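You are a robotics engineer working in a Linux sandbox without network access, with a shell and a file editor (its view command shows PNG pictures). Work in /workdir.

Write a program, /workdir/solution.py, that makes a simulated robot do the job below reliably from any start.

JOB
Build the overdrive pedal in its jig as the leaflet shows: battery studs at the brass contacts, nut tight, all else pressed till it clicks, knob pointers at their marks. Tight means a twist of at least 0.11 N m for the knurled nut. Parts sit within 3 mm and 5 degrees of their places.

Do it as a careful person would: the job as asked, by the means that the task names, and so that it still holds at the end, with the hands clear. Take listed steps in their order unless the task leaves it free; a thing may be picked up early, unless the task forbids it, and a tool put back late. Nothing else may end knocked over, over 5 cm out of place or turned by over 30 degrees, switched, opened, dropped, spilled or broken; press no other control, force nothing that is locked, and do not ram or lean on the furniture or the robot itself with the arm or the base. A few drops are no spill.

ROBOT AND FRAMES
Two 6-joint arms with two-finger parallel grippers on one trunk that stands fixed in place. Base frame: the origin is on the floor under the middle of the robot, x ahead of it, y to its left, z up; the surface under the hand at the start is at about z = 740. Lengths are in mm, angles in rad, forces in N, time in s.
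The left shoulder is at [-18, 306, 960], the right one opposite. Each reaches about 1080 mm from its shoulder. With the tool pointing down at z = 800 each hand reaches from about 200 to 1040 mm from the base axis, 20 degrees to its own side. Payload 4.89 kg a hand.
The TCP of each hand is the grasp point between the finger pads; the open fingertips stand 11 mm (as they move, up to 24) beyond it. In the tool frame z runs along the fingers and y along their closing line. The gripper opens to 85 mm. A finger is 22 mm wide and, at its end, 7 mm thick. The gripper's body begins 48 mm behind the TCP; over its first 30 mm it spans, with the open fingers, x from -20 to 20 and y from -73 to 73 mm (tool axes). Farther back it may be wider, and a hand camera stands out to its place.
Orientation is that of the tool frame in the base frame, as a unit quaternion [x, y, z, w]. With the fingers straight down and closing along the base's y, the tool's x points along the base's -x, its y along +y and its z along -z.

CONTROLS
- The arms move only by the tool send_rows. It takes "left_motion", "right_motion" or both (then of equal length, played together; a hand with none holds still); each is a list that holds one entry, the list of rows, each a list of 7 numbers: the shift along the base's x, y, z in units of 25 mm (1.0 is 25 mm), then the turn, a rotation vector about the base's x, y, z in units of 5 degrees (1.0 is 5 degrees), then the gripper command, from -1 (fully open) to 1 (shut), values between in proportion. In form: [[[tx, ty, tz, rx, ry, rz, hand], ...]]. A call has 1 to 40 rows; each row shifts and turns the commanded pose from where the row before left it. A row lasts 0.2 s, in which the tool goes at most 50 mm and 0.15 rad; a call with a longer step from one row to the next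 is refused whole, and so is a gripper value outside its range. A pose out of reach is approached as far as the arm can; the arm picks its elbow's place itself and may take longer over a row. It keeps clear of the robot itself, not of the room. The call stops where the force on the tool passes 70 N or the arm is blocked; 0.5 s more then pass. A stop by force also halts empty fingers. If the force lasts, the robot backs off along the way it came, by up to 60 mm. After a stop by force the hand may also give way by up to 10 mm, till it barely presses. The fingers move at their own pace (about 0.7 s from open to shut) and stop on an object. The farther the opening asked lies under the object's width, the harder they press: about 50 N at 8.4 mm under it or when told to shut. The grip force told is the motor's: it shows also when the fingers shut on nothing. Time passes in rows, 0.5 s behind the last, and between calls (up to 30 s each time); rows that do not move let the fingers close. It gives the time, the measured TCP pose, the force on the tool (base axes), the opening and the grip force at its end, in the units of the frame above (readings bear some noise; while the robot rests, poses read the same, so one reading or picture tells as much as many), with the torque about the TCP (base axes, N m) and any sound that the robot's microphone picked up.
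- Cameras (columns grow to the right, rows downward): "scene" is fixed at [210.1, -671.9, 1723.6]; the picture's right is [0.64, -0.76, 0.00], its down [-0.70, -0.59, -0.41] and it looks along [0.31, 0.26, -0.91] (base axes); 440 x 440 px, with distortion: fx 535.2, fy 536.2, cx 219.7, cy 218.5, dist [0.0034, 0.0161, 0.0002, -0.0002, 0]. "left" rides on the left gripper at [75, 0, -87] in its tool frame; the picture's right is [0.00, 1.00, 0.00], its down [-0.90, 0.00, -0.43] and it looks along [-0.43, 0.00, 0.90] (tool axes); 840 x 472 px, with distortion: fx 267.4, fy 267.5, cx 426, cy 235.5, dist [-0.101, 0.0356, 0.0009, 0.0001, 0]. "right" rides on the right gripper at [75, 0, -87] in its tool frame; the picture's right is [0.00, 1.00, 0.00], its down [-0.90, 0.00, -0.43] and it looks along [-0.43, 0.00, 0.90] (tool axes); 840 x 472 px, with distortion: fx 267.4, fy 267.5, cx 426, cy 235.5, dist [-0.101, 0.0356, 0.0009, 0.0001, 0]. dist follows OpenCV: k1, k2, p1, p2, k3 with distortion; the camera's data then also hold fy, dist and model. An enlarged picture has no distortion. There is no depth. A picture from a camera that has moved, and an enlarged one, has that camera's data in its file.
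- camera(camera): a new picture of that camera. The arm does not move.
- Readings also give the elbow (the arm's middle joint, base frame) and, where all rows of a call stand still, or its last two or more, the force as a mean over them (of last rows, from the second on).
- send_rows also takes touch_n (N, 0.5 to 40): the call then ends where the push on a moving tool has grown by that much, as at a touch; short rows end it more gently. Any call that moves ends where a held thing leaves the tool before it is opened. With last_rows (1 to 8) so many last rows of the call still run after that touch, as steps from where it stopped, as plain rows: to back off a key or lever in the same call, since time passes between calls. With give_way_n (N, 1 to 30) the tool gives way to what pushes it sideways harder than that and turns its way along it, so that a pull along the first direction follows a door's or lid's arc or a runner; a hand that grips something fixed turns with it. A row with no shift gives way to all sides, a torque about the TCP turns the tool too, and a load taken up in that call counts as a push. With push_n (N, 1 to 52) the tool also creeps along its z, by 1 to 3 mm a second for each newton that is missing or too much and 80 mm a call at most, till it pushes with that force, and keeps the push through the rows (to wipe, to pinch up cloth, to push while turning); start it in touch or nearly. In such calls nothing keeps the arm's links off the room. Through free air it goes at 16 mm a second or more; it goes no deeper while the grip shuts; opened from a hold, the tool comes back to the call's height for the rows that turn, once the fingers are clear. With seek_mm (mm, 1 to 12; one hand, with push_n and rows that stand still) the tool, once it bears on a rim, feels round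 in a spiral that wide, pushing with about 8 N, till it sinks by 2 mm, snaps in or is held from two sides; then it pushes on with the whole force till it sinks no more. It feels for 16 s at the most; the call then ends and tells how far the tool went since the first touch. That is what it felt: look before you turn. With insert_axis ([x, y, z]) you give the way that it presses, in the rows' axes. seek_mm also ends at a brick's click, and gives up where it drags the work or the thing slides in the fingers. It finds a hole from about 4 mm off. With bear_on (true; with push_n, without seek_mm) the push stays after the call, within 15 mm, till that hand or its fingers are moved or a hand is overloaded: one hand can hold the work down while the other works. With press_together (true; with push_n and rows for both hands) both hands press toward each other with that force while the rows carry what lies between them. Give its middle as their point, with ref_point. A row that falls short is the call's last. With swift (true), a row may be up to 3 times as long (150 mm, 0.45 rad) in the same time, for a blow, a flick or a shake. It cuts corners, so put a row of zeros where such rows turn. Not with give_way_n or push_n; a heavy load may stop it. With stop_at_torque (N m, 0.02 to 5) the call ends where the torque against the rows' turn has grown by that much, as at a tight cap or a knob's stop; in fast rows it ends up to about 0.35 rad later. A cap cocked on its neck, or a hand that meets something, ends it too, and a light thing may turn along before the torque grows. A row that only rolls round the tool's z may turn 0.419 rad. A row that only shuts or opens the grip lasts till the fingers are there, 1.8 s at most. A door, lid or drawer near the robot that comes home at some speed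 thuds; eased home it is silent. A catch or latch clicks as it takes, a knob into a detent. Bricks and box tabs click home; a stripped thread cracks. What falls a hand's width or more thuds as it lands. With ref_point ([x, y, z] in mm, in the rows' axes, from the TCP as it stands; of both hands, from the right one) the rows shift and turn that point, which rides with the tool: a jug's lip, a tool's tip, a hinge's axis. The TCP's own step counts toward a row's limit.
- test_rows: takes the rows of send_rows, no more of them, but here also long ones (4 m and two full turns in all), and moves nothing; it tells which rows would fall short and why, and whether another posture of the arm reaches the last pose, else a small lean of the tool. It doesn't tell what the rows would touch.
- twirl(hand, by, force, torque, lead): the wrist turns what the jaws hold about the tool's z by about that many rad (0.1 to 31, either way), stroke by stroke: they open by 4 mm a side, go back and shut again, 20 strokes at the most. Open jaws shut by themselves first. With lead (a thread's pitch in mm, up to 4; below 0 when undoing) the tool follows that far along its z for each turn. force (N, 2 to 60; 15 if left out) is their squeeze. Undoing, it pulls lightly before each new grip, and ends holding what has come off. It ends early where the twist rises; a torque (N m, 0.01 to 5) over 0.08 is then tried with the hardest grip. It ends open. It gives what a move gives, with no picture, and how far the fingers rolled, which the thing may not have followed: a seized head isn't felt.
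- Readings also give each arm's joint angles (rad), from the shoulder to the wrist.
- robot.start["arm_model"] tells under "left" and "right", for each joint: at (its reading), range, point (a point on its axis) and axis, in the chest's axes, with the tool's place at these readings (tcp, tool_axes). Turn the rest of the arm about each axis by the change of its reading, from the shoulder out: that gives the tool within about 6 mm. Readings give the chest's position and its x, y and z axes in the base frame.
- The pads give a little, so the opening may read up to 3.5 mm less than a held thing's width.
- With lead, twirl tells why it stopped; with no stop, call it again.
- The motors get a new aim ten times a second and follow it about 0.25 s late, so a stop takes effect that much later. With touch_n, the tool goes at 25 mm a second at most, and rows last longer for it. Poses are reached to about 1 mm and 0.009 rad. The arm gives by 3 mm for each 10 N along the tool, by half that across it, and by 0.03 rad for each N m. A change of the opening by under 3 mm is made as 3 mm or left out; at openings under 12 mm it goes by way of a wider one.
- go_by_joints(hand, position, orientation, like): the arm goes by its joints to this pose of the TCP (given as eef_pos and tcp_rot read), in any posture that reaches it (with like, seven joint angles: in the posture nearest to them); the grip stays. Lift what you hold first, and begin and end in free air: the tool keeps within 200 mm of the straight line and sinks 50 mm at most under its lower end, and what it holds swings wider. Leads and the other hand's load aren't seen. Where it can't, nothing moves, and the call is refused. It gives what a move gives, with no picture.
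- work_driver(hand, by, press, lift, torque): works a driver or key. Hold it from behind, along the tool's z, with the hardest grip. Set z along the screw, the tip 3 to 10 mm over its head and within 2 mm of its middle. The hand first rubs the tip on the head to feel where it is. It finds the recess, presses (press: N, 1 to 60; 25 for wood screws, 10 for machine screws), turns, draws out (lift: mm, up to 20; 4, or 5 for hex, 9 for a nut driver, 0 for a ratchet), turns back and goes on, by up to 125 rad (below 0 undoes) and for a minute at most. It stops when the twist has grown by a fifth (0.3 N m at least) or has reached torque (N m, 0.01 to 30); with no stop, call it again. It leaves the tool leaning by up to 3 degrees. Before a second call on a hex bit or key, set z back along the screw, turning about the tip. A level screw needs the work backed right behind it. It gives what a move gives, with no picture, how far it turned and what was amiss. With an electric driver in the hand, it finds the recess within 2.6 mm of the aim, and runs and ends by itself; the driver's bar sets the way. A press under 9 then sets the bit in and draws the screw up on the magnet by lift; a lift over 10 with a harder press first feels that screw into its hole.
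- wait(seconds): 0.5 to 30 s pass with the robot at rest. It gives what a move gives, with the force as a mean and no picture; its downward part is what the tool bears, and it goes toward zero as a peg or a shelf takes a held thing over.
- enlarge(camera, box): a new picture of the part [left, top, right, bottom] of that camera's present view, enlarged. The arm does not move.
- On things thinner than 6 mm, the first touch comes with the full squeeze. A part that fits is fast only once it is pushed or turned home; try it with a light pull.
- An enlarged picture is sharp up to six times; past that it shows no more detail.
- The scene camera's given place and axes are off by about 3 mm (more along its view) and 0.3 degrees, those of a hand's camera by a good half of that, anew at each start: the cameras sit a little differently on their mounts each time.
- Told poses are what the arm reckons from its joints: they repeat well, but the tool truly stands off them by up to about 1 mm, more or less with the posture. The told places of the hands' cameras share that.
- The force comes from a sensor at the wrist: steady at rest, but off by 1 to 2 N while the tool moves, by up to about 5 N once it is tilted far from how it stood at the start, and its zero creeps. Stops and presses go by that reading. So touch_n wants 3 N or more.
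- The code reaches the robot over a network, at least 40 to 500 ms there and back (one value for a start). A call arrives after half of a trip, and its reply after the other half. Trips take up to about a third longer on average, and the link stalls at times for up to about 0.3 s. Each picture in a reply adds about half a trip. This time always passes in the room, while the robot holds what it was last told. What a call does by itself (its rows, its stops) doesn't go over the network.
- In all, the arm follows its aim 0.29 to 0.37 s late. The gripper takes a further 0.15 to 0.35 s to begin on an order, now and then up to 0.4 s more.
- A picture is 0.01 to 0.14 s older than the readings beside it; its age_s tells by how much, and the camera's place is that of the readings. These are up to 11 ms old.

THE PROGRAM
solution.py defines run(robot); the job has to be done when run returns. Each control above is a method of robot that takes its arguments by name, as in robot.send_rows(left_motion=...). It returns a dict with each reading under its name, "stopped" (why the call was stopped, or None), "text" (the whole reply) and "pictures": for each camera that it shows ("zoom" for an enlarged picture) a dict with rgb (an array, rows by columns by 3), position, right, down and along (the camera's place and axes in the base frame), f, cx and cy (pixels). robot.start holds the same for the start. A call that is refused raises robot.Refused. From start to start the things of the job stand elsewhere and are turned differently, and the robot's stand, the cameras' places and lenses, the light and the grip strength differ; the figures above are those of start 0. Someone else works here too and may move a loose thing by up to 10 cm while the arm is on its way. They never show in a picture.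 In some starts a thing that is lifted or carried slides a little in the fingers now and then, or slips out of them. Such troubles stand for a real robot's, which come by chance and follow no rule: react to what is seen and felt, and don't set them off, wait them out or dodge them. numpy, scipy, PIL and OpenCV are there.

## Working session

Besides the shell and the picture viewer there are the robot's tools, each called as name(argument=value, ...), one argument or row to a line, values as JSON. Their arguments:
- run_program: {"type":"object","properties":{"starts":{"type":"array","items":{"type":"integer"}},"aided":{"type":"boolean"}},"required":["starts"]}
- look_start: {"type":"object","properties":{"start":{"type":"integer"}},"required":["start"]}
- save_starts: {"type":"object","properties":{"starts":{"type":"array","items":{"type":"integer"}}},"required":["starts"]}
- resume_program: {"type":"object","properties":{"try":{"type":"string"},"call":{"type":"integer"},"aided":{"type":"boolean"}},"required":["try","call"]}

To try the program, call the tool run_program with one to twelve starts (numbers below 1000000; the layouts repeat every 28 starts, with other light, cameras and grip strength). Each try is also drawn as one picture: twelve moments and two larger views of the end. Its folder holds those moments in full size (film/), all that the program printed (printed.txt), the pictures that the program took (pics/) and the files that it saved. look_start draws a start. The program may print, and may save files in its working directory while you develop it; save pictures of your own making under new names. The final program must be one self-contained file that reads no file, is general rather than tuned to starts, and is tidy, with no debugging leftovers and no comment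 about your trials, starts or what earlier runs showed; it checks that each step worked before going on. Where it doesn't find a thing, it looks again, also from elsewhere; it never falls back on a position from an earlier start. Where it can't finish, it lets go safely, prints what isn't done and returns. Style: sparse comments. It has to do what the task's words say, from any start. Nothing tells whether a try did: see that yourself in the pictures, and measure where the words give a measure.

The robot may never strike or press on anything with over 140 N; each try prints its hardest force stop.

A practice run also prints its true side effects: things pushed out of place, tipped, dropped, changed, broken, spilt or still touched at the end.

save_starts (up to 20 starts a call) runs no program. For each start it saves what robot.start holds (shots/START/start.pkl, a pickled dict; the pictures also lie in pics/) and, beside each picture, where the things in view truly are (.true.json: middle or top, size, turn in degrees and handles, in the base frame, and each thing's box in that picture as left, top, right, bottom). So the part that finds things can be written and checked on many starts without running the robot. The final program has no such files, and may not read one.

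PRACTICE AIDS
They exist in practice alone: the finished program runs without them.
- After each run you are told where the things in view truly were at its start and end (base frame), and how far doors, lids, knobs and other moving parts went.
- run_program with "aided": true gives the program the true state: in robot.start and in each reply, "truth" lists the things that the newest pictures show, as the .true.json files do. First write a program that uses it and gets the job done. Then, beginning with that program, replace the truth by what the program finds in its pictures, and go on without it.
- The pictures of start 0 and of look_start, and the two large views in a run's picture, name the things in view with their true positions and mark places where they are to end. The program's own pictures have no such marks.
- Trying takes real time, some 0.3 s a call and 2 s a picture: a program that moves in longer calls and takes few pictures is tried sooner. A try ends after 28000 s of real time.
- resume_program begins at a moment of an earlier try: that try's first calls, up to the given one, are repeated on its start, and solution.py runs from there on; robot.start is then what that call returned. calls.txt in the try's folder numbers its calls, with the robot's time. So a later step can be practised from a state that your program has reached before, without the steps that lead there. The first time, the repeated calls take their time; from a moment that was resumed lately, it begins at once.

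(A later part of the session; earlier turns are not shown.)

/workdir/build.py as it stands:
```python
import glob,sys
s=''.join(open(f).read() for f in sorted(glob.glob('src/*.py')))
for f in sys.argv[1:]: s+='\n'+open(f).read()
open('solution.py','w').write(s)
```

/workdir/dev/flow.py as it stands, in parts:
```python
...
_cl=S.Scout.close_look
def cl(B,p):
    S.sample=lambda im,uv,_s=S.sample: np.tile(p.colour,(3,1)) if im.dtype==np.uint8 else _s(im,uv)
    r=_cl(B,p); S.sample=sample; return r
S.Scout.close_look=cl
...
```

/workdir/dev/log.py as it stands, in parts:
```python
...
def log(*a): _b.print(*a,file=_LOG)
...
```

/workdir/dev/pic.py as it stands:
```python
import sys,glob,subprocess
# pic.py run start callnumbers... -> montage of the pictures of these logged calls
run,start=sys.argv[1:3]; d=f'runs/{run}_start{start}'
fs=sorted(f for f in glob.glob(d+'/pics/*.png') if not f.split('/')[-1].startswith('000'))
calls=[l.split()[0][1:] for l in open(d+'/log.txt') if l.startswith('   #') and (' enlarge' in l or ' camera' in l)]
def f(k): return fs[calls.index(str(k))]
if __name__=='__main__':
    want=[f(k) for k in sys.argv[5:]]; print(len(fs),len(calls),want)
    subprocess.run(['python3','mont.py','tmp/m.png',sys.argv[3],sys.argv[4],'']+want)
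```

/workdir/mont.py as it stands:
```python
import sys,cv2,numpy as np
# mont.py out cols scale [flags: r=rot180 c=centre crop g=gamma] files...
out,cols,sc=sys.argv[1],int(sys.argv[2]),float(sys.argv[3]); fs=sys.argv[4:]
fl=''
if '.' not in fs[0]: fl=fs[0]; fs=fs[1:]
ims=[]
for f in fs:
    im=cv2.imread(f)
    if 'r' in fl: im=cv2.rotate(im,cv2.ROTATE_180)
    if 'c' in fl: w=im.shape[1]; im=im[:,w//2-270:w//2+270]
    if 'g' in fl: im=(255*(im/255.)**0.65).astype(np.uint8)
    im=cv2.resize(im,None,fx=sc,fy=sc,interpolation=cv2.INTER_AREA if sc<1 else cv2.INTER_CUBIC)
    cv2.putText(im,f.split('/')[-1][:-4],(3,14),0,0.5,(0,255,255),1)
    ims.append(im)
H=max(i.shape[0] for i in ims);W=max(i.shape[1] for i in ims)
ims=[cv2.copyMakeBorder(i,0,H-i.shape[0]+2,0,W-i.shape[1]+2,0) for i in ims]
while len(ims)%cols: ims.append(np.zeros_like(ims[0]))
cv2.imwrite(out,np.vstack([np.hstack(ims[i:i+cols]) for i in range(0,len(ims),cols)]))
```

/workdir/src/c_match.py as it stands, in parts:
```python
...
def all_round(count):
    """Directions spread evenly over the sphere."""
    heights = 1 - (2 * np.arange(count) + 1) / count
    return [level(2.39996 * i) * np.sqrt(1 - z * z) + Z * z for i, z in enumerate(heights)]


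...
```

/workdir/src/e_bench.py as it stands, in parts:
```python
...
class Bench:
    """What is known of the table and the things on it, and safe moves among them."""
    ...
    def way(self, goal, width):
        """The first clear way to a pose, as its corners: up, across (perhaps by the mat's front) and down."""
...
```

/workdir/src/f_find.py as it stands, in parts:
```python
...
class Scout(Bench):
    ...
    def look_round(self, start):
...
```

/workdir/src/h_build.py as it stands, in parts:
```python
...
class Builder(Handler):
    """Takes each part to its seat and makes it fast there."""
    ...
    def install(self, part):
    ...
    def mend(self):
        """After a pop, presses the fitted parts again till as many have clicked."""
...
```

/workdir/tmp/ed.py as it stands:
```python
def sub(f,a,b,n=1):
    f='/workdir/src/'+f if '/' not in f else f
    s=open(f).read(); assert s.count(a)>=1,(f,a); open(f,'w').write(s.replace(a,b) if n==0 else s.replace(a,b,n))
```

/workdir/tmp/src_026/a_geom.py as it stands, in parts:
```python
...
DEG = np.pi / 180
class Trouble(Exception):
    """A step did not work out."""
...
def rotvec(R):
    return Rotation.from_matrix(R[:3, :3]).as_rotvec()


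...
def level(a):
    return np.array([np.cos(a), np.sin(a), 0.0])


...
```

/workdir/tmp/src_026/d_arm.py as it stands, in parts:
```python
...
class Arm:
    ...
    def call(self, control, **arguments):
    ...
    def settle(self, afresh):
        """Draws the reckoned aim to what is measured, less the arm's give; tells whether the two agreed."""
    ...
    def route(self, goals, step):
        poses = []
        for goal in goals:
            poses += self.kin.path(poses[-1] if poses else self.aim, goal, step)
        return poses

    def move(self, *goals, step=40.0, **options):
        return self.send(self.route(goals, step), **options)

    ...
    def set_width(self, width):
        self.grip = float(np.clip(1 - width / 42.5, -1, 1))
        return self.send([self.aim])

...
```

```bash
cd /workdir; export OMP_NUM_THREADS=1; cat > tmp/e5.py <<'EOF'
from ed import sub
sub('c_match.py','''    """Directions spread evenly over the sphere."""''','''    """The axes, both ways, and directions spread evenly over the sphere."""''')
sub('c_match.py','''    return [level(2.39996 * i) * np.sqrt(1 - z * z) + Z * z for i, z in enumerate(heights)]''','''    return [X, Y, Z, -X, -Y, -Z] + [level(2.39996 * i) * np.sqrt(1 - z * z) + Z * z for i, z in enumerate(heights)]''')
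EOF
cd tmp && python3 e5.py && cd ..
cat > dev/inject.py <<'EOF'


# ---- development: let parts go on the way
MAXT,MAXS=18,1150
_RNG=[None]; _TODO={}
_travel=Bench.travel
def _dropping(self,goal,width=None):
    import sys as _s
    if self.load is not None and _s._getframe(1).f_code.co_name=='line_up' and self.part.name in _TODO:
        _TODO[self.part.name]-=1
        if _TODO[self.part.name]<0:
            del _TODO[self.part.name]
            arm=self.arm; corners=self.way(goal,arm.width); arm.move(corners[1])
            poses=arm.route(corners[2:],45); k=int(len(poses)*_RNG[0].uniform(0.45,1.0)); rows=[]; poses+=[poses[-1]]*2
            for i,T in enumerate(poses[:k+2]):
                spin=rotvec(T[:3,:3]@arm.aim[:3,:3].T)
                rows.append([*map(float,(T-arm.aim)[:3,3]/25),*map(float,spin/(5*DEG)),arm.grip if i<k-2 else 1-(arm.width+8)/42.5]); arm.aim=T
            arm.call('send_rows',**{arm.side+'_motion':[rows[:40]]}); arm.settle(True)
            arm.set_width(0); log('## INJECTED',self.part.name,k,len(poses)-2)
            raise Trouble('injected drop')
    return _travel(self,goal,width)
Bench.travel=_dropping
def _build(self,start):
    _RNG[0]=rng=np.random.default_rng(int(start['pictures']['scene']['rgb'].sum()))
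    names=['board','chip','battery','cover'] if rng.random()<0.6 else ['board','cover','nut','cap']
    for n in names: _TODO[n]=int(rng.random()<0.3)
    self.look_round(start)
    for part in self.parts:
        self.install(part); self.mend()
        if part.name==names[-1]: break
Builder.build=_build
EOF
python3 build.py dev/log.py; ./py dev/flow.py 1 4 2>&1 | tail; python3 build.py dev/log.py dev/inject.py; ./py dev/flow.py 1 2>&1 | tail -12
```

```text
  File "/workdir/solution.py", line 1980, in install
    self.advance(part)
    ~~~~~~~~~~~~^^^^^^
  File "/workdir/solution.py", line 1958, in advance
    self.inspect(part)
    ~~~~~~~~~~~~^^^^^^
  File "/workdir/solution.py", line 1384, in inspect
    if self.close_look(part, again > 0 or part.doubt > 10):
       ~~~~~~~~~~~~~~~^^^^^^^^^^^^^^^^^^^^^^^^^^^^^^^^^^^^
TypeError: cl() takes 2 positional arguments but 3 were given
    self.install(part); self.mend()
    ~~~~~~~~~~~~^^^^^^
  File "/workdir/solution.py", line 1980, in install
    self.advance(part)
    ~~~~~~~~~~~~^^^^^^
  File "/workdir/solution.py", line 1958, in advance
    self.inspect(part)
    ~~~~~~~~~~~~^^^^^^
  File "/workdir/solution.py", line 1384, in inspect
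    if self.close_look(part, again > 0 or part.doubt > 10):
       ~~~~~~~~~~~~~~~^^^^^^^^^^^^^^^^^^^^^^^^^^^^^^^^^^^^
TypeError: cl() takes 2 positional arguments but 3 were given
```

```bash
cd /workdir; export OMP_NUM_THREADS=1; sed -i 's/^def cl(B,p):/def cl(B,p,*a):/; s/r=_cl(B,p); /r=_cl(B,p,*a); /' dev/flow.py; python3 build.py dev/log.py; ./py dev/flow.py 1 4 2>&1 | tail; python3 build.py dev/log.py dev/inject.py; ./py dev/flow.py 1 2>&1 | tail -12
```

```text
519 the pedal is built
layout 1 cpu 18
701 the pedal is built
layout 4 cpu 33
41 board: injected drop
229 cover: injected drop
323 nut: injected drop
498 cap: injected drop
561 not done: red knob, blue knob, yellow knob
layout 1 cpu 21
```

run_program(
  starts=[197,199,202,203,205,209,211,213,216,217,219,221],
  aided=true,
)

```text
start 197: the program ran to its end; ended at 705 s after 408 calls; force stops 0; side effects: none; picture: runs/027_start197/film.png
truly, at the start (base frame, mm): block battery middle [407.0, -189.0, 759.0], turned 147.0 degrees; circuit board middle [343.0, -176.0, 772.0], turned -178.0 degrees; amplifier chip middle [539.0, -538.0, 755.0], turned 167.0 degrees; pedal cover middle [347.0, -365.0, 765.0], turned 12.0 degrees; knurled nut middle [340.0, -676.0, 755.0], turned -156.0 degrees; foot switch cap middle [337.0, -797.0, 757.0], turned -113.0 degrees; red knob middle [438.0, -649.0, 759.0], turned 89.0 degrees; yellow knob middle [475.0, -723.0, 759.0], turned 177.0 degrees; blue knob middle [552.0, -688.0, 759.0], turned -91.0 degrees; yellow kids t-shirt middle [662.0, -23.0, 767.0], its own corners (two of the hem, then the upper outer ends) [[593.0, -7.0, 741.0], [728.0, 87.0, 747.0], [738.0, -49.0, 742.0], [660.0, -36.0, 741.0]], the middle of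 its top edge [724.0, -51.0, 746.0], 20% lying open
truly, at the end (base frame, mm): block battery middle [423.0, -471.0, 764.0], turned -90.0 degrees; circuit board middle [481.0, -471.0, 785.0], turned -90.0 degrees; amplifier chip middle [468.0, -471.0, 773.0], turned 90.0 degrees; pedal cover middle [466.0, -471.0, 770.0], turned -90.0 degrees; knurled nut middle [340.0, -676.0, 755.0], turned -156.0 degrees; foot switch cap middle [337.0, -797.0, 757.0], turned -113.0 degrees; red knob middle [438.0, -649.0, 759.0], turned 89.0 degrees; yellow knob middle [475.0, -723.0, 759.0], turned 177.0 degrees; blue knob middle [552.0, -688.0, 759.0], turned -91.0 degrees; pedal base plate middle [466.0, -471.0, 760.0], turned -90.0 degrees; pedal kit board middle [446.0, -471.0, 749.0], turned -90.0 degrees; pedal leaflet middle [754.0, -471.0, 873.0], turned -80.0 degrees
71 board: injected drop
146 board: it has slipped in the fingers
257 chip: injected drop
363 chip: a move ended early: stopped in row 3 (right hand): the held thin
539 battery: injected drop
574 battery: it does not sit in its place
629 cover: injected drop
705 not done: nut, cap, red knob, blue knob, yellow knob

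start 199: the program ran to its end; ended at 359 s after 154 calls; force stops 0; side effects: none; picture: runs/027_start199/film.png
truly, at the start (base frame, mm): block battery middle [509.0, -133.0, 759.0], turned 28.0 degrees; circuit board middle [362.0, -219.0, 770.0], turned -97.0 degrees; amplifier chip middle [574.0, -512.0, 755.0], turned 23.0 degrees; pedal cover middle [384.0, -445.0, 765.0], turned -17.0 degrees; knurled nut middle [392.0, -565.0, 755.0], turned -70.0 degrees; foot switch cap middle [476.0, -765.0, 746.0], turned -87.0 degrees; red knob middle [468.0, -606.0, 759.0], turned 123.0 degrees; yellow knob middle [469.0, -703.0, 759.0], turned 35.0 degrees; blue knob middle [524.0, -558.0, 759.0], turned -140.0 degrees; pedal base plate middle [516.0, -421.0, 760.0], turned -90.0 degrees; pedal kit board middle [496.0, -421.0, 749.0], turned -90.0 degrees; yellow kids t-shirt middle [712.0, 27.0, 767.0], its own corners (two of the hem, then the upper outer ends) [[643.0, 43.0, 741.0], [778.0, 137.0, 747.0], [788.0, 1.0, 742.0], [710.0, 14.0, 741.0]], the middle of its top edge [774.0, -1.0, 746.0], 20% lying open; pedal leaflet middle [791.0, -548.0, 873.0], turned -103.0 degrees
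truly, at the end (base frame, mm): block battery middle [509.0, -133.0, 759.0], turned 28.0 degrees; circuit board middle [520.0, -348.0, 768.0], turned 120.0 degrees; amplifier chip middle [574.0, -512.0, 755.0], turned 23.0 degrees; pedal cover middle [384.0, -445.0, 765.0], turned -17.0 degrees; knurled nut middle [392.0, -565.0, 755.0], turned -70.0 degrees; foot switch cap middle [476.0, -765.0, 746.0], turned -87.0 degrees; red knob middle [468.0, -606.0, 759.0], turned 123.0 degrees; yellow knob middle [469.0, -703.0, 759.0], turned 35.0 degrees; blue knob middle [524.0, -558.0, 759.0], turned -140.0 degrees; pedal base plate middle [516.0, -421.0, 760.0], turned -90.0 degrees; pedal kit board middle [496.0, -421.0, 749.0], turned -90.0 degrees
77 board: injected drop
338 stopping: the board was not found
359 not done: board, chip, battery, cover, nut, cap, red knob, blue knob,

start 202: the program ran to its end; ended at 1113 s after 603 calls; force stops 0; side effects: none; picture: runs/027_start202/film.png
truly, at the start (base frame, mm): block battery middle [573.0, -249.0, 759.0], turned 28.0 degrees; circuit board middle [468.0, -273.0, 772.0], turned -12.0 degrees; amplifier chip middle [365.0, -330.0, 744.0], turned -86.0 degrees; pedal cover middle [526.0, -546.0, 765.0], turned -94.0 degrees; knurled nut middle [415.0, -562.0, 755.0], turned 140.0 degrees; foot switch cap middle [519.0, -760.0, 750.0], turned -165.0 degrees; red knob middle [506.0, -631.0, 759.0], turned -62.0 degrees; yellow knob middle [575.0, -690.0, 759.0], turned -12.0 degrees; blue knob middle [592.0, -604.0, 759.0], turned -21.0 degrees; yellow kids t-shirt middle [712.0, 27.0, 767.0], its own corners (two of the hem, then the upper outer ends) [[643.0, 43.0, 741.0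], [778.0, 137.0, 747.0], [788.0, 1.0, 742.0], [710.0, 14.0, 741.0]], the middle of its top edge [774.0, -1.0, 746.0], 20% lying open; pedal base plate middle [516.0, -421.0, 760.0], turned -90.0 degrees; pedal kit board middle [496.0, -421.0, 749.0], turned -90.0 degrees; pedal leaflet middle [799.0, -423.0, 873.0], turned -99.0 degrees
truly, at the end (base frame, mm): block battery middle [473.0, -421.0, 764.0], turned -90.0 degrees; circuit board middle [531.0, -421.0, 785.0], turned -90.0 degrees; amplifier chip middle [518.0, -421.0, 773.0], turned -91.0 degrees; pedal cover middle [516.0, -421.0, 770.0], turned -90.0 degrees; knurled nut middle [499.0, -421.0, 789.0], turned 161.0 degrees; foot switch cap middle [499.0, -421.0, 804.0], turned -135.0 degrees; red knob middle [506.0, -631.0, 759.0], turned -62.0 degrees; yellow knob middle [575.0, -690.0, 759.0], turned -12.0 degrees; blue knob middle [592.0, -604.0, 759.0], turned -21.0 degrees; pedal base plate middle [516.0, -421.0, 760.0], turned -90.0 degrees; pedal kit board middle [496.0, -421.0, 749.0], turned -90.0 degrees; pedal leaflet middle [799.0, -423.0, 873.0], turned -99.0 degrees
74 board: injected drop
376 cover: injected drop
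462 cover: a move ended early: stopped in row 10 (right hand): the held th
516 cover: a move ended early: stopped in row 16 (right hand): the held th
741 nut: injected drop
1010 cap: injected drop
1113 not done: red knob, blue knob, yellow knob

start 203: the program ran to its end; ended at 1086 s after 552 calls; force stops 0; side effects: none; picture: runs/027_start203/film.png
truly, at the start (base frame, mm): block battery middle [444.0, -220.0, 759.0], turned 81.0 degrees; circuit board middle [348.0, -330.0, 772.0], turned 1.0 degrees; amplifier chip middle [517.0, -401.0, 755.0], turned -166.0 degrees; pedal cover middle [493.0, -637.0, 765.0], turned -67.0 degrees; knurled nut middle [358.0, -694.0, 755.0], turned -84.0 degrees; foot switch cap middle [544.0, -773.0, 757.0], turned -83.0 degrees; red knob middle [484.0, -738.0, 759.0], turned 178.0 degrees; yellow knob middle [460.0, -810.0, 759.0], turned 61.0 degrees; blue knob middle [552.0, -731.0, 759.0], turned -125.0 degrees; yellow kids t-shirt middle [662.0, -73.0, 767.0], its own corners (two of the hem, then the upper outer ends) [[593.0, -58.0, 741.0], [728.0, 37.0, 747.0], [738.0, -100.0, 742.0], [660.0, -86.0, 741.0]], the middle of its top edge [724.0, -101.0, 746.0], 20% lying open
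truly, at the end (base frame, mm): block battery middle [422.0, -522.0, 764.0], turned -90.0 degrees; circuit board middle [481.0, -522.0, 785.0], turned -90.0 degrees; amplifier chip middle [468.0, -522.0, 773.0], turned -90.0 degrees; pedal cover middle [467.0, -522.0, 770.0], turned -90.0 degrees; knurled nut middle [449.0, -522.0, 789.0], turned -101.0 degrees; foot switch cap middle [449.0, -522.0, 804.0], turned -13.0 degrees; red knob middle [484.0, -738.0, 759.0], turned 177.0 degrees; yellow knob middle [460.0, -810.0, 759.0], turned 61.0 degrees; blue knob middle [552.0, -731.0, 759.0], turned -125.0 degrees; pedal base plate middle [467.0, -522.0, 760.0], turned -90.0 degrees; pedal kit board middle [446.0, -521.0, 749.0], turned -90.0 degrees; pedal leaflet middle [753.0, -535.0, 873.0], turned -82.0 degrees
77 board: injected drop
402 cover: injected drop
498 cover: a move ended early: stopped in row 5 (right hand): the held thi
649 nut: injected drop
960 cap: injected drop
1086 not done: red knob, blue knob, yellow knob

start 205: the program ran to its end; ended at 759 s after 402 calls; force stops 0; side effects: none; picture: runs/027_start205/film.png
truly, at the start (base frame, mm): block battery middle [422.0, -210.0, 759.0], turned 123.0 degrees; circuit board middle [369.0, -287.0, 772.0], turned -76.0 degrees; amplifier chip middle [503.0, -423.0, 755.0], turned -80.0 degrees; pedal cover middle [430.0, -628.0, 765.0], turned 77.0 degrees; knurled nut middle [346.0, -750.0, 744.0], turned -81.0 degrees; foot switch cap middle [578.0, -864.0, 746.0], turned 117.0 degrees; red knob middle [536.0, -656.0, 759.0], turned -128.0 degrees; yellow knob middle [550.0, -797.0, 759.0], turned 80.0 degrees; blue knob middle [584.0, -638.0, 759.0], turned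 36.0 degrees; yellow kids t-shirt middle [712.0, -73.0, 767.0], its own corners (two of the hem, then the upper outer ends) [[643.0, -57.0, 741.0], [778.0, 37.0, 747.0], [789.0, -99.0, 742.0], [710.0, -86.0, 741.0]], the middle of its top edge [774.0, -101.0, 746.0], 20% lying open
truly, at the end (base frame, mm): block battery middle [474.0, -521.0, 764.0], turned -90.0 degrees; circuit board middle [531.0, -521.0, 785.0], turned -90.0 degrees; amplifier chip middle [518.0, -521.0, 773.0], turned -91.0 degrees; pedal cover middle [517.0, -521.0, 770.0], turned -90.0 degrees; knurled nut middle [346.0, -750.0, 744.0], turned -81.0 degrees; foot switch cap middle [578.0, -864.0, 746.0], turned 117.0 degrees; red knob middle [536.0, -656.0, 759.0], turned -128.0 degrees; yellow knob middle [550.0, -797.0, 759.0], turned 80.0 degrees; blue knob middle [584.0, -638.0, 759.0], turned 36.0 degrees; pedal base plate middle [517.0, -521.0, 760.0], turned -90.0 degrees; pedal kit board middle [496.0, -521.0, 749.0], turned -90.0 degrees; pedal leaflet middle [772.0, -441.0, 873.0], turned -81.0 degrees
104 board: injected drop
312 chip: injected drop
575 battery: injected drop
668 cover: injected drop
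759 not done: nut, cap, red knob, blue knob, yellow knob

start 209: the simulator could not run this start; take another

start 211: the program ran to its end; ended at 647 s after 344 calls; force stops 0; side effects: none; picture: runs/027_start211/film.png
truly, at the start (base frame, mm): block battery middle [428.0, -258.0, 759.0], turned 179.0 degrees; circuit board middle [525.0, -341.0, 779.0], turned -90.0 degrees; amplifier chip middle [414.0, -434.0, 755.0], turned 0.0 degrees; pedal cover middle [574.0, -621.0, 765.0], turned 11.0 degrees; knurled nut middle [403.0, -558.0, 755.0], turned 173.0 degrees; foot switch cap middle [396.0, -755.0, 757.0], turned -67.0 degrees; red knob middle [440.0, -705.0, 759.0], turned 1.0 degrees; yellow knob middle [506.0, -741.0, 759.0], turned -130.0 degrees; blue knob middle [571.0, -711.0, 759.0], turned -26.0 degrees; yellow kids t-shirt middle [712.0, -23.0, 767.0], its own corners (two of the hem, then the upper outer ends) [[643.0, -7.0, 741.0], [778.0, 87.0, 747.0], [788.0, -49.0, 742.0], [710.0, -36.0, 741.0]], the middle of its top edge [774.0, -51.0, 746.0], 20% lying open
truly, at the end (base frame, mm): block battery middle [472.0, -470.0, 764.0], turned -90.0 degrees; circuit board middle [530.0, -471.0, 785.0], turned -90.0 degrees; amplifier chip middle [517.0, -471.0, 773.0], turned 90.0 degrees; pedal cover middle [516.0, -471.0, 770.0], turned -90.0 degrees; knurled nut middle [403.0, -558.0, 755.0], turned 173.0 degrees; foot switch cap middle [396.0, -755.0, 757.0], turned -67.0 degrees; red knob middle [440.0, -705.0, 759.0], turned 1.0 degrees; yellow knob middle [506.0, -741.0, 759.0], turned -130.0 degrees; blue knob middle [571.0, -711.0, 759.0], turned -26.0 degrees; pedal base plate middle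 [516.0, -471.0, 760.0], turned -90.0 degrees; pedal kit board middle [496.0, -471.0, 749.0], turned -90.0 degrees; pedal leaflet middle [798.0, -434.0, 873.0], turned -81.0 degrees
66 board: injected drop
203 chip: injected drop
420 battery: injected drop
487 cover: injected drop
647 not done: nut, cap, red knob, blue knob, yellow knob

start 213: the simulator could not run this start; take another

start 216: the program ran to its end; ended at 674 s after 386 calls; force stops 0; side effects: none; picture: runs/027_start216/film.png
truly, at the start (base frame, mm): block battery middle [464.0, -123.0, 759.0], turned -173.0 degrees; circuit board middle [423.0, -224.0, 772.0], turned 83.0 degrees; amplifier chip middle [604.0, -352.0, 755.0], turned -17.0 degrees; pedal cover middle [629.0, -570.0, 765.0], turned -56.0 degrees; knurled nut middle [407.0, -580.0, 744.0], turned 131.0 degrees; foot switch cap middle [597.0, -719.0, 757.0], turned 38.0 degrees; red knob middle [459.0, -632.0, 759.0], turned 85.0 degrees; yellow knob middle [463.0, -745.0, 759.0], turned -10.0 degrees; blue knob middle [534.0, -651.0, 759.0], turned -91.0 degrees; yellow kids t-shirt middle [762.0, 27.0, 767.0], its own corners (two of the hem, then the upper outer ends) [[693.0, 43.0, 741.0], [828.0, 137.0, 747.0], [838.0, 1.0, 742.0], [760.0, 14.0, 741.0]], the middle of its top edge [824.0, -1.0, 746.0], 20% lying open; pedal base plate middle [566.0, -421.0, 760.0], turned -90.0 degrees; pedal kit board middle [546.0, -421.0, 749.0], turned -90.0 degrees
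truly, at the end (base frame, mm): block battery middle [522.0, -421.0, 764.0], turned -90.0 degrees; circuit board middle [580.0, -421.0, 785.0], turned -90.0 degrees; amplifier chip middle [567.0, -421.0, 773.0], turned 90.0 degrees; pedal cover middle [566.0, -421.0, 770.0], turned -90.0 degrees; knurled nut middle [407.0, -580.0, 744.0], turned 131.0 degrees; foot switch cap middle [597.0, -719.0, 757.0], turned 38.0 degrees; red knob middle [459.0, -632.0, 759.0], turned 85.0 degrees; yellow knob middle [463.0, -745.0, 759.0], turned -10.0 degrees; blue knob middle [534.0, -651.0, 759.0], turned -91.0 degrees; pedal base plate middle [566.0, -421.0, 760.0], turned -90.0 degrees; pedal kit board middle [546.0, -421.0, 749.0], turned -90.0 degrees; pedal leaflet middle [849.0, -343.0, 873.0], turned -98.0 degrees
62 board: it has slipped in the fingers
132 board: injected drop
177 board: it has slipped in the fingers
299 chip: injected drop
486 battery: injected drop
602 cover: injected drop
674 not done: nut, cap, red knob, blue knob, yellow knob

start 217: the simulator could not run this start; take another

start 219: the program ran to its end; ended at 701 s after 421 calls; force stops 0; side effects: none; picture: runs/027_start219/film.png
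truly, at the start (base frame, mm): block battery middle [523.0, -228.0, 759.0], turned 123.0 degrees; circuit board middle [473.0, -393.0, 772.0], turned -179.0 degrees; amplifier chip middle [378.0, -502.0, 755.0], turned -111.0 degrees; pedal cover middle [458.0, -636.0, 765.0], turned -25.0 degrees; knurled nut middle [436.0, -731.0, 755.0], turned -90.0 degrees; foot switch cap middle [467.0, -785.0, 757.0], turned -116.0 degrees; red knob middle [550.0, -717.0, 759.0], turned -109.0 degrees; yellow knob middle [530.0, -790.0, 759.0], turned 177.0 degrees; blue knob middle [605.0, -721.0, 759.0], turned 160.0 degrees; pedal base plate middle [516.0, -521.0, 760.0], turned -90.0 degrees; pedal kit board middle [496.0, -521.0, 749.0], turned -90.0 degrees; yellow kids t-shirt middle [712.0, -73.0, 767.0], its own corners (two of the hem, then the upper outer ends) [[643.0, -57.0, 741.0], [778.0, 37.0, 747.0], [789.0, -99.0, 742.0], [710.0, -86.0, 741.0]], the middle of its top edge [774.0, -101.0, 746.0], 20% lying open
truly, at the end (base frame, mm): block battery middle [473.0, -521.0, 764.0], turned -90.0 degrees; circuit board middle [530.0, -521.0, 785.0], turned -90.0 degrees; amplifier chip middle [517.0, -521.0, 773.0], turned 90.0 degrees; pedal cover middle [516.0, -521.0, 770.0], turned -90.0 degrees; knurled nut middle [436.0, -731.0, 755.0], turned -90.0 degrees; foot switch cap middle [467.0, -785.0, 757.0], turned -116.0 degrees; red knob middle [551.0, -717.0, 759.0], turned -109.0 degrees; yellow knob middle [530.0, -790.0, 759.0], turned 177.0 degrees; blue knob middle [605.0, -721.0, 759.0], turned 160.0 degrees; pedal base plate middle [516.0, -521.0, 760.0], turned -90.0 degrees; pedal leaflet middle [803.0, -532.0, 873.0], turned -76.0 degrees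; pedal kit board middle [496.0, -521.0, 749.0], turned -90.0 degrees
68 board: injected drop
157 chip: injected drop
268 battery: a move ended early: stopped in row 3 (right hand): the held t
313 battery: injected drop
406 battery: a move ended early: stopped in row 17 (right hand): the held 
524 cover: injected drop
674 cover: the plate is not where it was
701 not done: nut, cap, red knob, blue knob, yellow knob

start 221: the program ran to its end; ended at 727 s after 382 calls; force stops 0; side effects: none; picture: runs/027_start221/film.png
truly, at the start (base frame, mm): block battery middle [573.0, 45.0, 759.0], turned -76.0 degrees; circuit board middle [719.0, 101.0, 777.0], turned 20.0 degrees; amplifier chip middle [742.0, 12.0, 755.0], turned 108.0 degrees; pedal cover middle [798.0, -160.0, 765.0], turned -57.0 degrees; knurled nut middle [812.0, -275.0, 755.0], turned -176.0 degrees; foot switch cap middle [867.0, -305.0, 757.0], turned -77.0 degrees; red knob middle [930.0, -194.0, 759.0], turned 1.0 degrees; yellow knob middle [981.0, -257.0, 759.0], turned -136.0 degrees; blue knob middle [891.0, -89.0, 759.0], turned 94.0 degrees; yellow kids t-shirt middle [591.0, 417.0, 767.0], its own corners (two of the hem, then the upper outer ends) [[531.0, 379.0, 741.0], [559.0, 541.0, 747.0], [663.0, 452.0, 742.0], [599.0, 406.0, 741.0]], the middle of its top edge [654.0, 441.0, 746.0], 20% lying open; pedal base plate middle [769.0, -39.0, 760.0], turned -45.0 degrees; pedal kit board middle [754.0, -53.0, 749.0], turned -45.0 degrees
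truly, at the end (base frame, mm): block battery middle [737.0, -70.0, 764.0], turned -45.0 degrees; circuit board middle [779.0, -29.0, 785.0], turned -45.0 degrees; amplifier chip middle [769.0, -38.0, 773.0], turned 135.0 degrees; pedal cover middle [768.0, -39.0, 770.0], turned -45.0 degrees; knurled nut middle [813.0, -275.0, 755.0], turned -176.0 degrees; foot switch cap middle [867.0, -305.0, 757.0], turned -77.0 degrees; red knob middle [930.0, -194.0, 759.0], turned 1.0 degrees; yellow knob middle [981.0, -257.0, 759.0], turned -136.0 degrees; blue knob middle [891.0, -89.0, 759.0], turned 94.0 degrees; pedal base plate middle [768.0, -39.0, 760.0], turned -45.0 degrees; pedal kit board middle [755.0, -53.0, 749.0], turned -45.0 degrees; pedal leaflet middle [1007.0, 137.0, 873.0], turned -35.0 degrees
78 board: injected drop
197 chip: injected drop
229 chip: it did not click
333 chip: it did not click
433 battery: injected drop
497 cover: injected drop
726 not done: nut, cap, red knob, blue knob, yellow knob
```

```bash
cd /workdir; ls runs | tail -14; ls runs/027_start209 2>&1 | head; grep -E "INJECTED|< close_look|certainty|!!|      board" runs/027_start199/log.txt | cut -c1-200; grep -n "enlarge" runs/027_start199/log.txt | wc -l; grep -A12 -n "> close_look board" runs/027_start199/log.txt | grep -E "enlarge|> close" | cut -c1-60 | head -40
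```

```text
026_start95
026_start96
027_start197
027_start199
027_start202
027_start203
027_start205
027_start209
027_start211
027_start213
027_start216
027_start217
027_start219
027_start221
log.txt
pics
printed.txt
solution.py
      board [361.2, -218.0, 772.1] yaw -96.4 tilt 13.0 TRUE [362.0, -219.0, 770.0] yaw -97.0 tilt 13
      certainty in plausible: 0.50 at [352.29, -216.81, 746.24] yaw -96.5 tilt 12.7
< close_look cpu 1.6 True [361.0, -218.4, 771.4] yaw -96.5 tilt 12.7 TRUE [362.0, -219.0, 770.0] yaw -97.0 tilt 13
## INJECTED board 1 4
!! board: injected drop
      certainty in plausible: 0.07 at [560.1, -423.97, 743.04] yaw -15.5 tilt 8.1
      certainty in plausible: 0.07 at [583.42, -421.02, 801.47] yaw -60.0 tilt 125.9
< close_look cpu 10.3 False [530.0, -420.5, 789.4] yaw -89.9 tilt 0.2 TRUE [520.0, -348.0, 768.0] yaw 120.0 tilt 116
      board [527.1, -359.4, 768.7] yaw -51.9 tilt 10.7 TRUE [520.0, -348.0, 768.0] yaw 120.0 tilt 116
      certainty in plausible: 0.08 at [549.84, -372.85, 742.19] yaw 16.5 tilt 12.3
      certainty in plausible: 0.22 at [507.03, -384.25, 807.07] yaw 91.4 tilt 173.7
< close_look cpu 8.5 False [527.1, -359.4, 768.7] yaw -51.9 tilt 10.7 TRUE [520.0, -348.0, 768.0] yaw 120.0 tilt 116
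      certainty in plausible: 0.07 at [500.88, -411.48, 756.32] yaw 107.0 tilt 15.4
      certainty in plausible: 0.04 at [593.59, -468.83, 798.37] yaw -137.2 tilt 118.9
< close_look cpu 9.4 False [529.9, -420.5, 789.3] yaw -89.9 tilt 0.0 TRUE [520.0, -348.0, 768.0] yaw 120.0 tilt 116
      certainty in plausible: 0.08 at [563.83, -396.25, 744.44] yaw 178.0 tilt 9.6
      certainty in plausible: 0.15 at [558.99, -387.72, 809.53] yaw 179.7 tilt 136.9
< close_look cpu 7.8 False [574.9, -420.4, 789.3] yaw -89.9 tilt 0.0 TRUE [520.0, -348.0, 768.0] yaw 120.0 tilt 116
      certainty in plausible: 0.11 at [472.74, -415.42, 748.36] yaw -85.0 tilt 14.0
      certainty in plausible: 0.19 at [442.42, -408.78, 773.22] yaw 93.9 tilt 87.4
< close_look cpu 8.1 False [484.9, -420.5, 789.3] yaw -89.9 tilt 0.0 TRUE [520.0, -348.0, 768.0] yaw 120.0 tilt 116
      board [523.4, -367.1, 760.7] yaw -93.2 tilt 23.1 TRUE [520.0, -348.0, 768.0] yaw 120.0 tilt 116
      certainty in plausible: 0.10 at [505.66, -373.58, 743.42] yaw -91.1 tilt 26.0
      certainty in plausible: 0.15 at [494.56, -358.9, 770.27] yaw 97.0 tilt 145.9
< close_look cpu 9.0 False [523.4, -367.1, 760.7] yaw -93.2 tilt 23.1 TRUE [520.0, -348.0, 768.0] yaw 120.0 tilt 116
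      board [526.5, -365.4, 766.8] yaw -77.2 tilt 9.3 TRUE [520.0, -348.0, 768.0] yaw 120.0 tilt 116
      certainty in plausible: 0.06 at [525.74, -359.2, 737.94] yaw -3.1 tilt 0.0
      certainty in plausible: 0.12 at [537.79, -373.42, 772.86] yaw -86.4 tilt 156.3
< close_look cpu 8.9 False [526.5, -365.4, 766.8] yaw -77.2 tilt 9.3 TRUE [520.0, -348.0, 768.0] yaw 120.0 tilt 116
      certainty in plausible: 0.07 at [481.49, -397.94, 750.16] yaw 173.6 tilt 17.9
      certainty in plausible: 0.07 at [554.25, -398.4, 816.74] yaw -89.5 tilt 162.5
< close_look cpu 10.5 False [529.9, -420.5, 789.3] yaw -89.9 tilt 0.0 TRUE [520.0, -348.0, 768.0] yaw 120.0 tilt 116
      certainty in plausible: 0.06 at [569.13, -392.86, 747.07] yaw 174.4 tilt 14.7
      certainty in plausible: 0.20 at [576.28, -401.88, 795.49] yaw 2.1 tilt 148.6
< close_look cpu 10.5 False [574.9, -420.4, 789.3] yaw -89.9 tilt 0.0 TRUE [520.0, -348.0, 768.0] yaw 120.0 tilt 116
      certainty in plausible: 0.08 at [468.12, -442.33, 751.57] yaw -7.0 tilt 13.1
      certainty in plausible: 0.07 at [478.22, -423.43, 740.46] yaw -98.8 tilt 22.0
< close_look cpu 41.6 False [484.9, -420.5, 789.3] yaw -89.9 tilt 0.0 TRUE [520.0, -348.0, 768.0] yaw 120.0 tilt 116
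      board None TRUE [520.0, -348.0, 768.0] yaw 120.0 tilt 116
!! stopping: the board was not found
!! not done: board, chip, battery, cover, nut, cap, red knob, blue knob, yellow knob
97
40:> close_look board
42-   #25 t50.8 r enlarge  {'camera': 'right', 'box': [463, 
44-   #27 t53.5 r enlarge  {'camera': 'right', 'box': [215, 
52-   #30 t59.4 r enlarge  {'camera': 'right', 'box': [329, 
98:> close_look board
100-   #59 t101.8 r enlarge  {'camera': 'right', 'box': [166
102-   #61 t104.6 r enlarge  {'camera': 'right', 'box': [415
107-   #63 t118.1 r enlarge  {'camera': 'right', 'box': [414
108-   #64 t118.1 r enlarge  {'camera': 'right', 'box': [426
109-   #65 t118.1 r enlarge  {'camera': 'right', 'box': [203
110-   #66 t118.1 r enlarge  {'camera': 'right', 'box': [266
131:> close_look board
133-   #77 t145.6 r enlarge  {'camera': 'right', 'box': [438
135-   #79 t148.3 r enlarge  {'camera': 'right', 'box': [189
139:> close_look board
141-   #81 t158.7 r enlarge  {'camera': 'right', 'box': [167
143-   #83 t161.5 r enlarge  {'camera': 'right', 'box': [412
147:> close_look board
149-   #85 t173.5 r enlarge  {'camera': 'right', 'box': [412
151-   #87 t176.3 r enlarge  {'camera': 'right', 'box': [165
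155:> close_look board
157-   #89 t186.6 r enlarge  {'camera': 'right', 'box': [165
159-   #91 t189.3 r enlarge  {'camera': 'right', 'box': [413
164-   #93 t200.8 r enlarge  {'camera': 'right', 'box': [320
165-   #94 t200.8 r enlarge  {'camera': 'right', 'box': [380
166-   #95 t200.8 r enlarge  {'camera': 'right', 'box': [38,
167-   #96 t200.8 r enlarge  {'camera': 'right', 'box': [184
188:> close_look board
190-   #107 t226.1 r enlarge  {'camera': 'right', 'box': [43
192-   #109 t228.8 r enlarge  {'camera': 'right', 'box': [19
197-   #111 t241.3 r enlarge  {'camera': 'right', 'box': [44
198-   #112 t241.3 r enlarge  {'camera': 'right', 'box': [47
199-   #113 t241.3 r enlarge  {'camera': 'right', 'box': [22
200-   #114 t241.3 r enlarge  {'camera': 'right', 'box': [30
221:> close_look board
223-   #125 t268.0 r enlarge  {'camera': 'right', 'box': [19
225-   #127 t270.7 r enlarge  {'camera': 'right', 'box': [43
229:> close_look board
231-   #129 t283.8 r enlarge  {'camera': 'right', 'box': [16
233-   #131 t286.5 r enlarge  {'camera': 'right', 'box': [41
```

View /workdir/runs/027_start199/film.png

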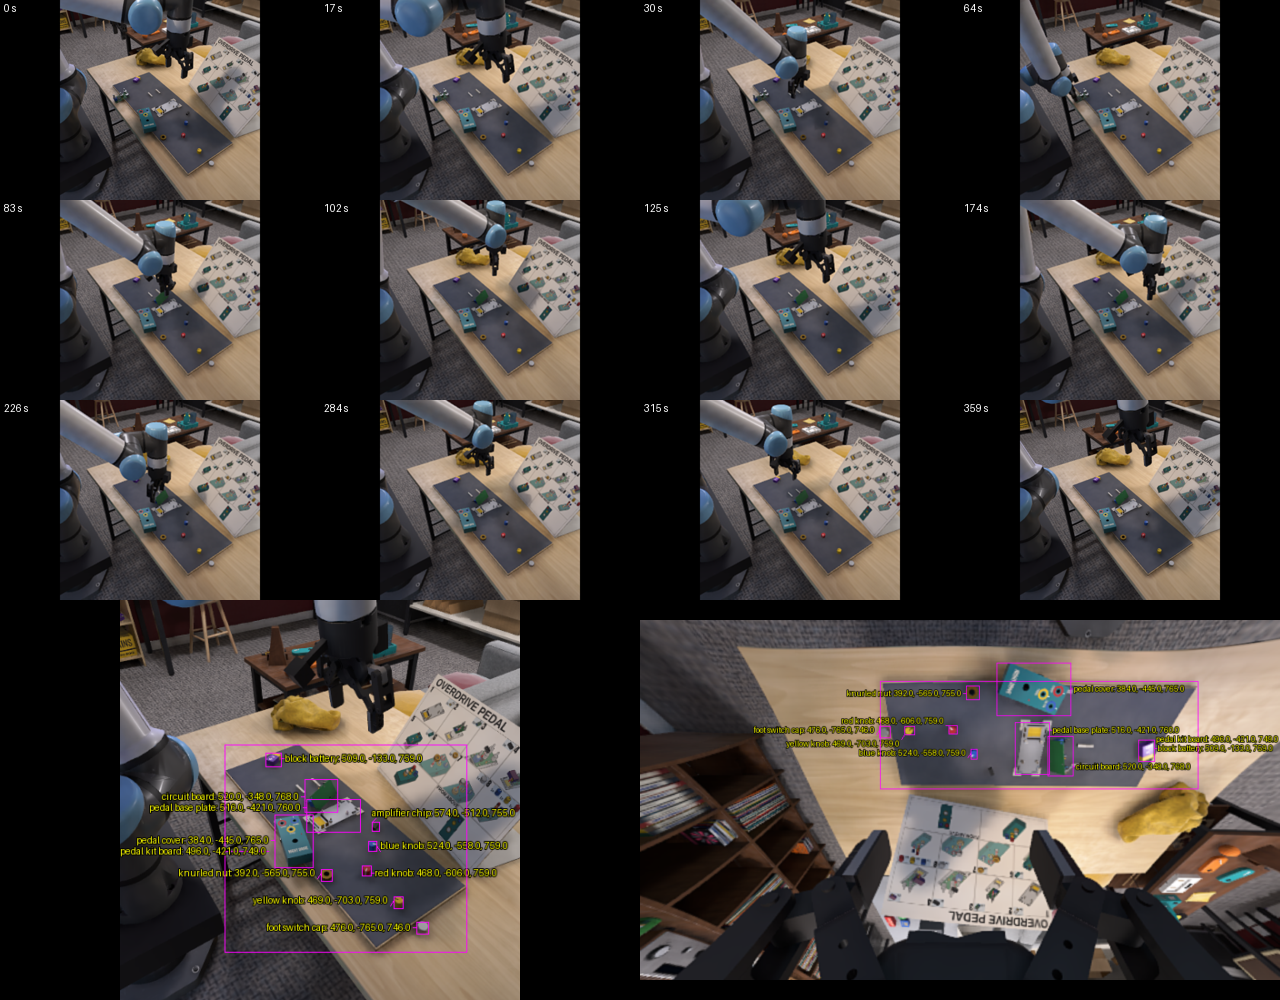

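```bash
cd /workdir; for s in 209 213 217; do echo "== $s"; grep -E "INJECTED|!!" runs/027_start$s/log.txt | cut -c1-150; tail -7 runs/027_start$s/log.txt | cut -c1-200; tail -3 runs/027_start$s/printed.txt | cut -c1-200; done; python3 dev/pic.py 027 199 3 0.6 77 79 107 109 125 127
```

```text
== 209
## INJECTED board 2 3
!! board: injected drop
## INJECTED chip 6 11
!! chip: injected drop
!! chip: the grasp missed
< to_mat cpu 0.5 -9.9 right w 9 open 19.5 tool [12.75, 0.0, -19.43] yaw 180.0 tilt 36.0 pick lean 36 -> [691.42, -121.1, 762.35] yaw 103.7 tilt 98.9
> to_mat chip
< to_mat cpu 0.5 -10.7 left w 9 open 19.5 tool [14.26, 0.0, -18.81] yaw 180.0 tilt 42.0 pick lean 42 -> [687.15, -119.85, 762.35] yaw 43.7 tilt 98.9
> grip chip
   #183 t306.7 r send_rows 6  [634.4, -37.7, 836.8] lean 36 q6 -1.15 F [-0.3, -0.5, 0.6] M -0.04 w 19.6 
   #184 t308.0 r send_rows 2  [634.7, -38.7, 823.7] lean 36 q6 -1.15 F [-0.5, -0.2, 1.3] M -0.01 w 19.6 
   #185 t308.0 r enlarge  {'camera': 'right', 'box': [388, 245, 460, 317]}
64 board: injected drop
164 chip: injected drop
244 chip: the grasp missed
== 213
!! board: it has slipped in the fingers
## INJECTED board 20 24
!! board: injected drop
## INJECTED chip 2 3
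!! chip: injected drop
< refit_jig cpu 1.6 [769.13, -39.52, 750.9] yaw -45.0 tilt 0.2
> close_look chip
   #159 t280.4 r send_rows 4  [768.0, -141.4, 858.0] lean 0 q6 0.46 F [0.0, 0.5, 0.2] M -0.01 w 85.3 
   #160 t280.4 r enlarge  {'camera': 'right', 'box': [502, 122, 644, 265]}
   #161 t282.8 r send_rows 6  [819.6, 53.0, 858.1] lean 0 q6 0.67 F [0.5, -0.6, 0.0] M 0.00 w 85.3 
   #162 t282.8 r enlarge  {'camera': 'right', 'box': [207, 122, 349, 264]}
      certainty in plausible: 0.08 at [746.96, -63.02, 768.96] yaw -35.0 tilt 34.3
67 board: it has slipped in the fingers
135 board: injected drop
259 chip: injected drop
== 217
## INJECTED board 14 19
!! board: injected drop
!! board: a move ended early: stopped in row 6 (right hand): the held thing left the tool; the commanded pose is now the measured one
   #156 t305.0 r enlarge  {'camera': 'right', 'box': [380, 0, 840, 460]}
   #157 t305.0 r enlarge  {'camera': 'right', 'box': [576, 40, 840, 303]}
   #158 t305.0 r enlarge  {'camera': 'right', 'box': [435, 0, 809, 374]}
   #159 t305.0 r enlarge  {'camera': 'right', 'box': [469, 71, 666, 268]}
   #160 t305.0 r enlarge  {'camera': 'right', 'box': [197, 0, 530, 333]}
   #161 t305.0 r enlarge  {'camera': 'right', 'box': [290, 78, 470, 258]}
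> locate
67 board: injected drop
151 board: a move ended early: stopped in row 6 (right hand): the held thi
99 99 ['runs/027_start199/pics/094_zoom.png', 'runs/027_start199/pics/096_zoom.png', 'runs/027_start199/pics/129_zoom.png', 'runs/027_start199/pics/131_zoom.png', 'runs/027_start199/pics/149_zoom.png', 'runs/027_start199/pics/151_zoom.png']
```

View /workdir/tmp/m.png

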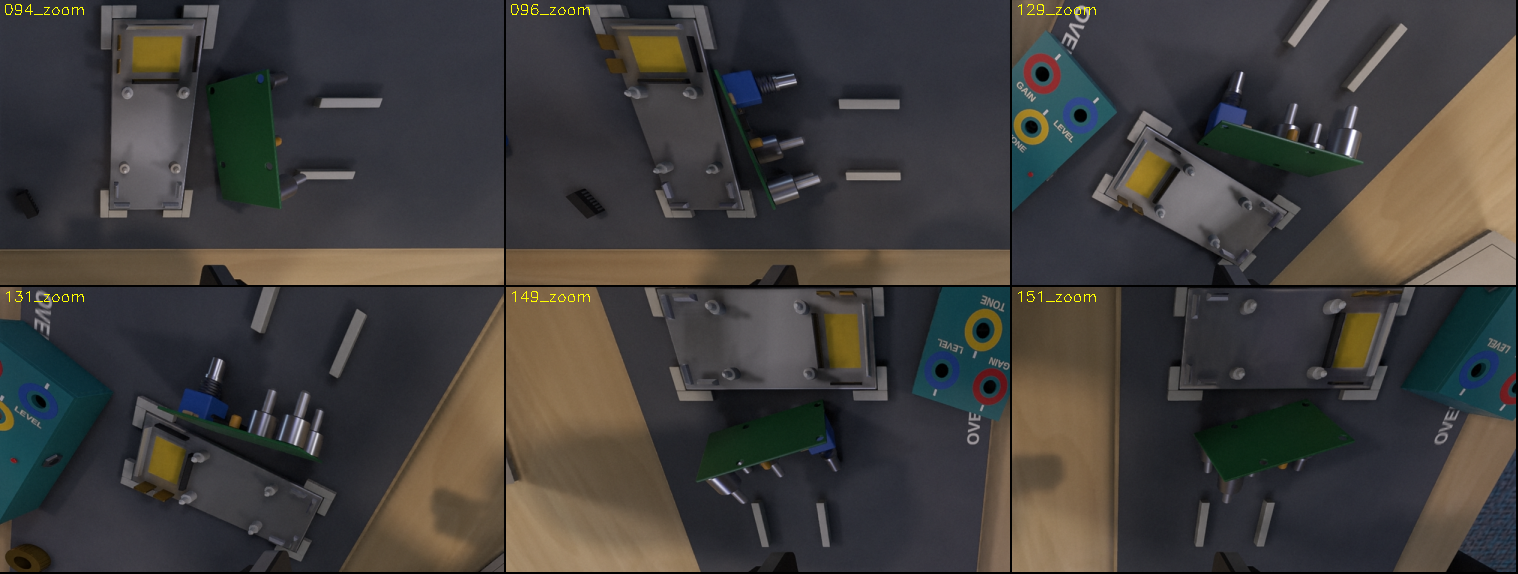

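```bash
cd /workdir; for f in runs/026_*/log.txt; do grep -m1 -A7 "> close_look board" $f | grep -E "certainty" | cut -c1-110;  grep -m1 "< check_hold" $f | cut -c1-110; grep -m1 "< lower" $f; done 2>/dev/null | paste - - - | cut -c30-300; grep -E "!!|INJ|< press|< sits|< lower" runs/027_start221/log.txt | sed -n 4,30p | cut -c1-200
```

```text
: 0.49 at [514.9, 11.05, 750.16] yaw 80.7 tilt 11.9	< check_hold cpu 0.2 False [13.73, -0.39, 36.56] yaw 91.9 tilt 170.5 centre [824.9 -75.6 837.5] TRUE [823.0, -	      certainty in close_look: 0.50 at [379.68, -238.13, 752.55] yaw 135.8 tilt 13.4
.79, -0.15, 32.92] yaw 89.8 tilt 179.9 centre [ 531.7 -534.8  846.6] TRUE [532.0,	< lower cpu 0.5 [-0.06, 0.31, 1.12] yaw -0.1 tilt 0.4	      certainty in close_look: 0.52 at [372.14, -251.76, 750.89] yaw -102.0 tilt 0.0
6.85, -0.46, 32.54] yaw -90.2 tilt 179.9 centre [ 530.  -356.2  844.6] TRUE [531.	< lower cpu 0.4 [-0.25, 0.18, 1.27] yaw 0.2 tilt 0.1	      certainty in close_look: 0.52 at [554.8, -274.41, 758.56] yaw 143.4 tilt 9.0
7.85, 0.13, 32.35] yaw -88.9 tilt 179.6 centre [ 580.9 -354.   845.9] TRUE [582.0	< lower cpu 0.4 [-0.01, 0.11, 0.85] yaw -0.1 tilt 0.4	      certainty in close_look: 0.48 at [353.49, -216.64, 745.63] yaw -96.4 tilt 12.9
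8.21, -0.13, 32.59] yaw -89.5 tilt 179.9 centre [ 530.9 -356.6  845.4] TRUE [530.	< lower cpu 0.4 [0.57, 0.49, 0.47] yaw 0.2 tilt 0.3	      certainty in close_look: 0.43 at [692.75, 85.45, 758.04] yaw -7.0 tilt 7.2
8.58, -0.09, 32.74] yaw -89.5 tilt 179.7 centre [733.9  17.3 844.7] TRUE [734.0, 	< lower cpu 0.4 [0.56, 0.17, 1.14] yaw 0.2 tilt 0.3	      certainty in close_look: 0.56 at [387.19, -238.02, 750.55] yaw 27.9 tilt 0.1
.63, 0.53, 32.96] yaw 89.6 tilt 179.7 centre [ 529.3 -535.1  844.8] TRUE [530.0, 	< lower cpu 0.4 [-0.07, 0.3, 0.54] yaw 0.1 tilt 0.5	      certainty in close_look: 0.52 at [464.5, -287.37, 750.63] yaw -12.4 tilt 0.1
.87, 0.31, 33.08] yaw 89.9 tilt 179.7 centre [ 529.8 -486.5  844.5] TRUE [530.0, 	< lower cpu 0.4 [-0.27, 0.2, 0.82] yaw 0.4 tilt 0.1	      certainty in close_look: 0.52 at [471.08, -380.87, 754.49] yaw -153.7 tilt 6.7
6.95, -0.28, 32.61] yaw -89.8 tilt 179.9 centre [ 529.6 -456.3  844.3] TRUE [530.	< lower cpu 0.4 [0.1, 0.56, 1.12] yaw 0.0 tilt 0.2	      certainty in close_look: 0.50 at [361.9, -290.37, 746.77] yaw -76.1 tilt 14.5
.03, 0.14, 32.83] yaw 89.9 tilt 179.9 centre [ 532.1 -586.1  844.1] TRUE [532.0, 	< lower cpu 0.5 [0.12, 0.37, 0.28] yaw -0.2 tilt 0.0	      certainty in close_look: 0.48 at [498.85, 151.1, 747.44] yaw -81.3 tilt 13.1
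7.63, -0.02, 33.1] yaw -90.9 tilt 179.7 centre [733.2 158.9 844.1] TRUE [733.0, 1	< lower cpu 0.4 [0.07, 0.56, 0.96] yaw -0.1 tilt 0.3	      certainty in close_look: 0.52 at [349.81, 192.13, 750.65] yaw 85.2 tilt 0.1
.3, 0.14, 33.02] yaw 90.3 tilt 179.9 centre [479.1 -85.1 844.8] TRUE [480.0, -86.	< lower cpu 0.5 [0.07, 0.53, 1.05] yaw 0.1 tilt 0.0	
< sits cpu 0.1 True [779.5, -29.5, 785.5] yaw -45.1 tilt 0.1 TRUE [780.0, -29.0, 786.0] yaw -45.0 tilt 0
< press cpu 0.1 True
< sits cpu 0.1 True [779.4, -29.6, 785.4] yaw -45.1 tilt 0.1 TRUE [779.0, -29.0, 785.0] yaw -45.0 tilt 0
## INJECTED chip 1 2
!! chip: injected drop
< sits cpu 0.1 True [769.7, -38.8, 771.8] yaw -44.9 tilt 0.1 TRUE [769.0, -38.0, 774.0] yaw 136.0 tilt 0
< press cpu 0.0 False
!! chip: it did not click
< sits cpu 0.1 True [769.8, -39.0, 771.9] yaw -44.9 tilt 0.0 TRUE [769.0, -38.0, 774.0] yaw 136.0 tilt 0
< press cpu 0.0 False
!! chip: it did not click
< lower cpu 0.2 [-0.36, -0.18, 1.87] yaw -0.1 tilt 0.2
< sits cpu 0.1 True [769.9, -38.9, 772.0] yaw -44.9 tilt 0.2 TRUE [769.0, -38.0, 773.0] yaw 135.0 tilt 0
## INJECTED battery 1 3
!! battery: injected drop
< sits cpu 0.1 True [737.3, -69.9, 764.2] yaw -45.1 tilt 0.1 TRUE [737.0, -71.0, 764.0] yaw -45.0 tilt 0
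## INJECTED cover 5 6
!! cover: injected drop
< lower cpu 0.3 [-0.26, 0.34, 1.79] yaw -0.2 tilt 0.1
< sits cpu 0.1 True [768.6, -39.2, 769.5] yaw -45.1 tilt 0.1 TRUE [768.0, -39.0, 770.0] yaw -45.0 tilt 0
!! not done: nut, cap, red knob, blue knob, yellow knob
```

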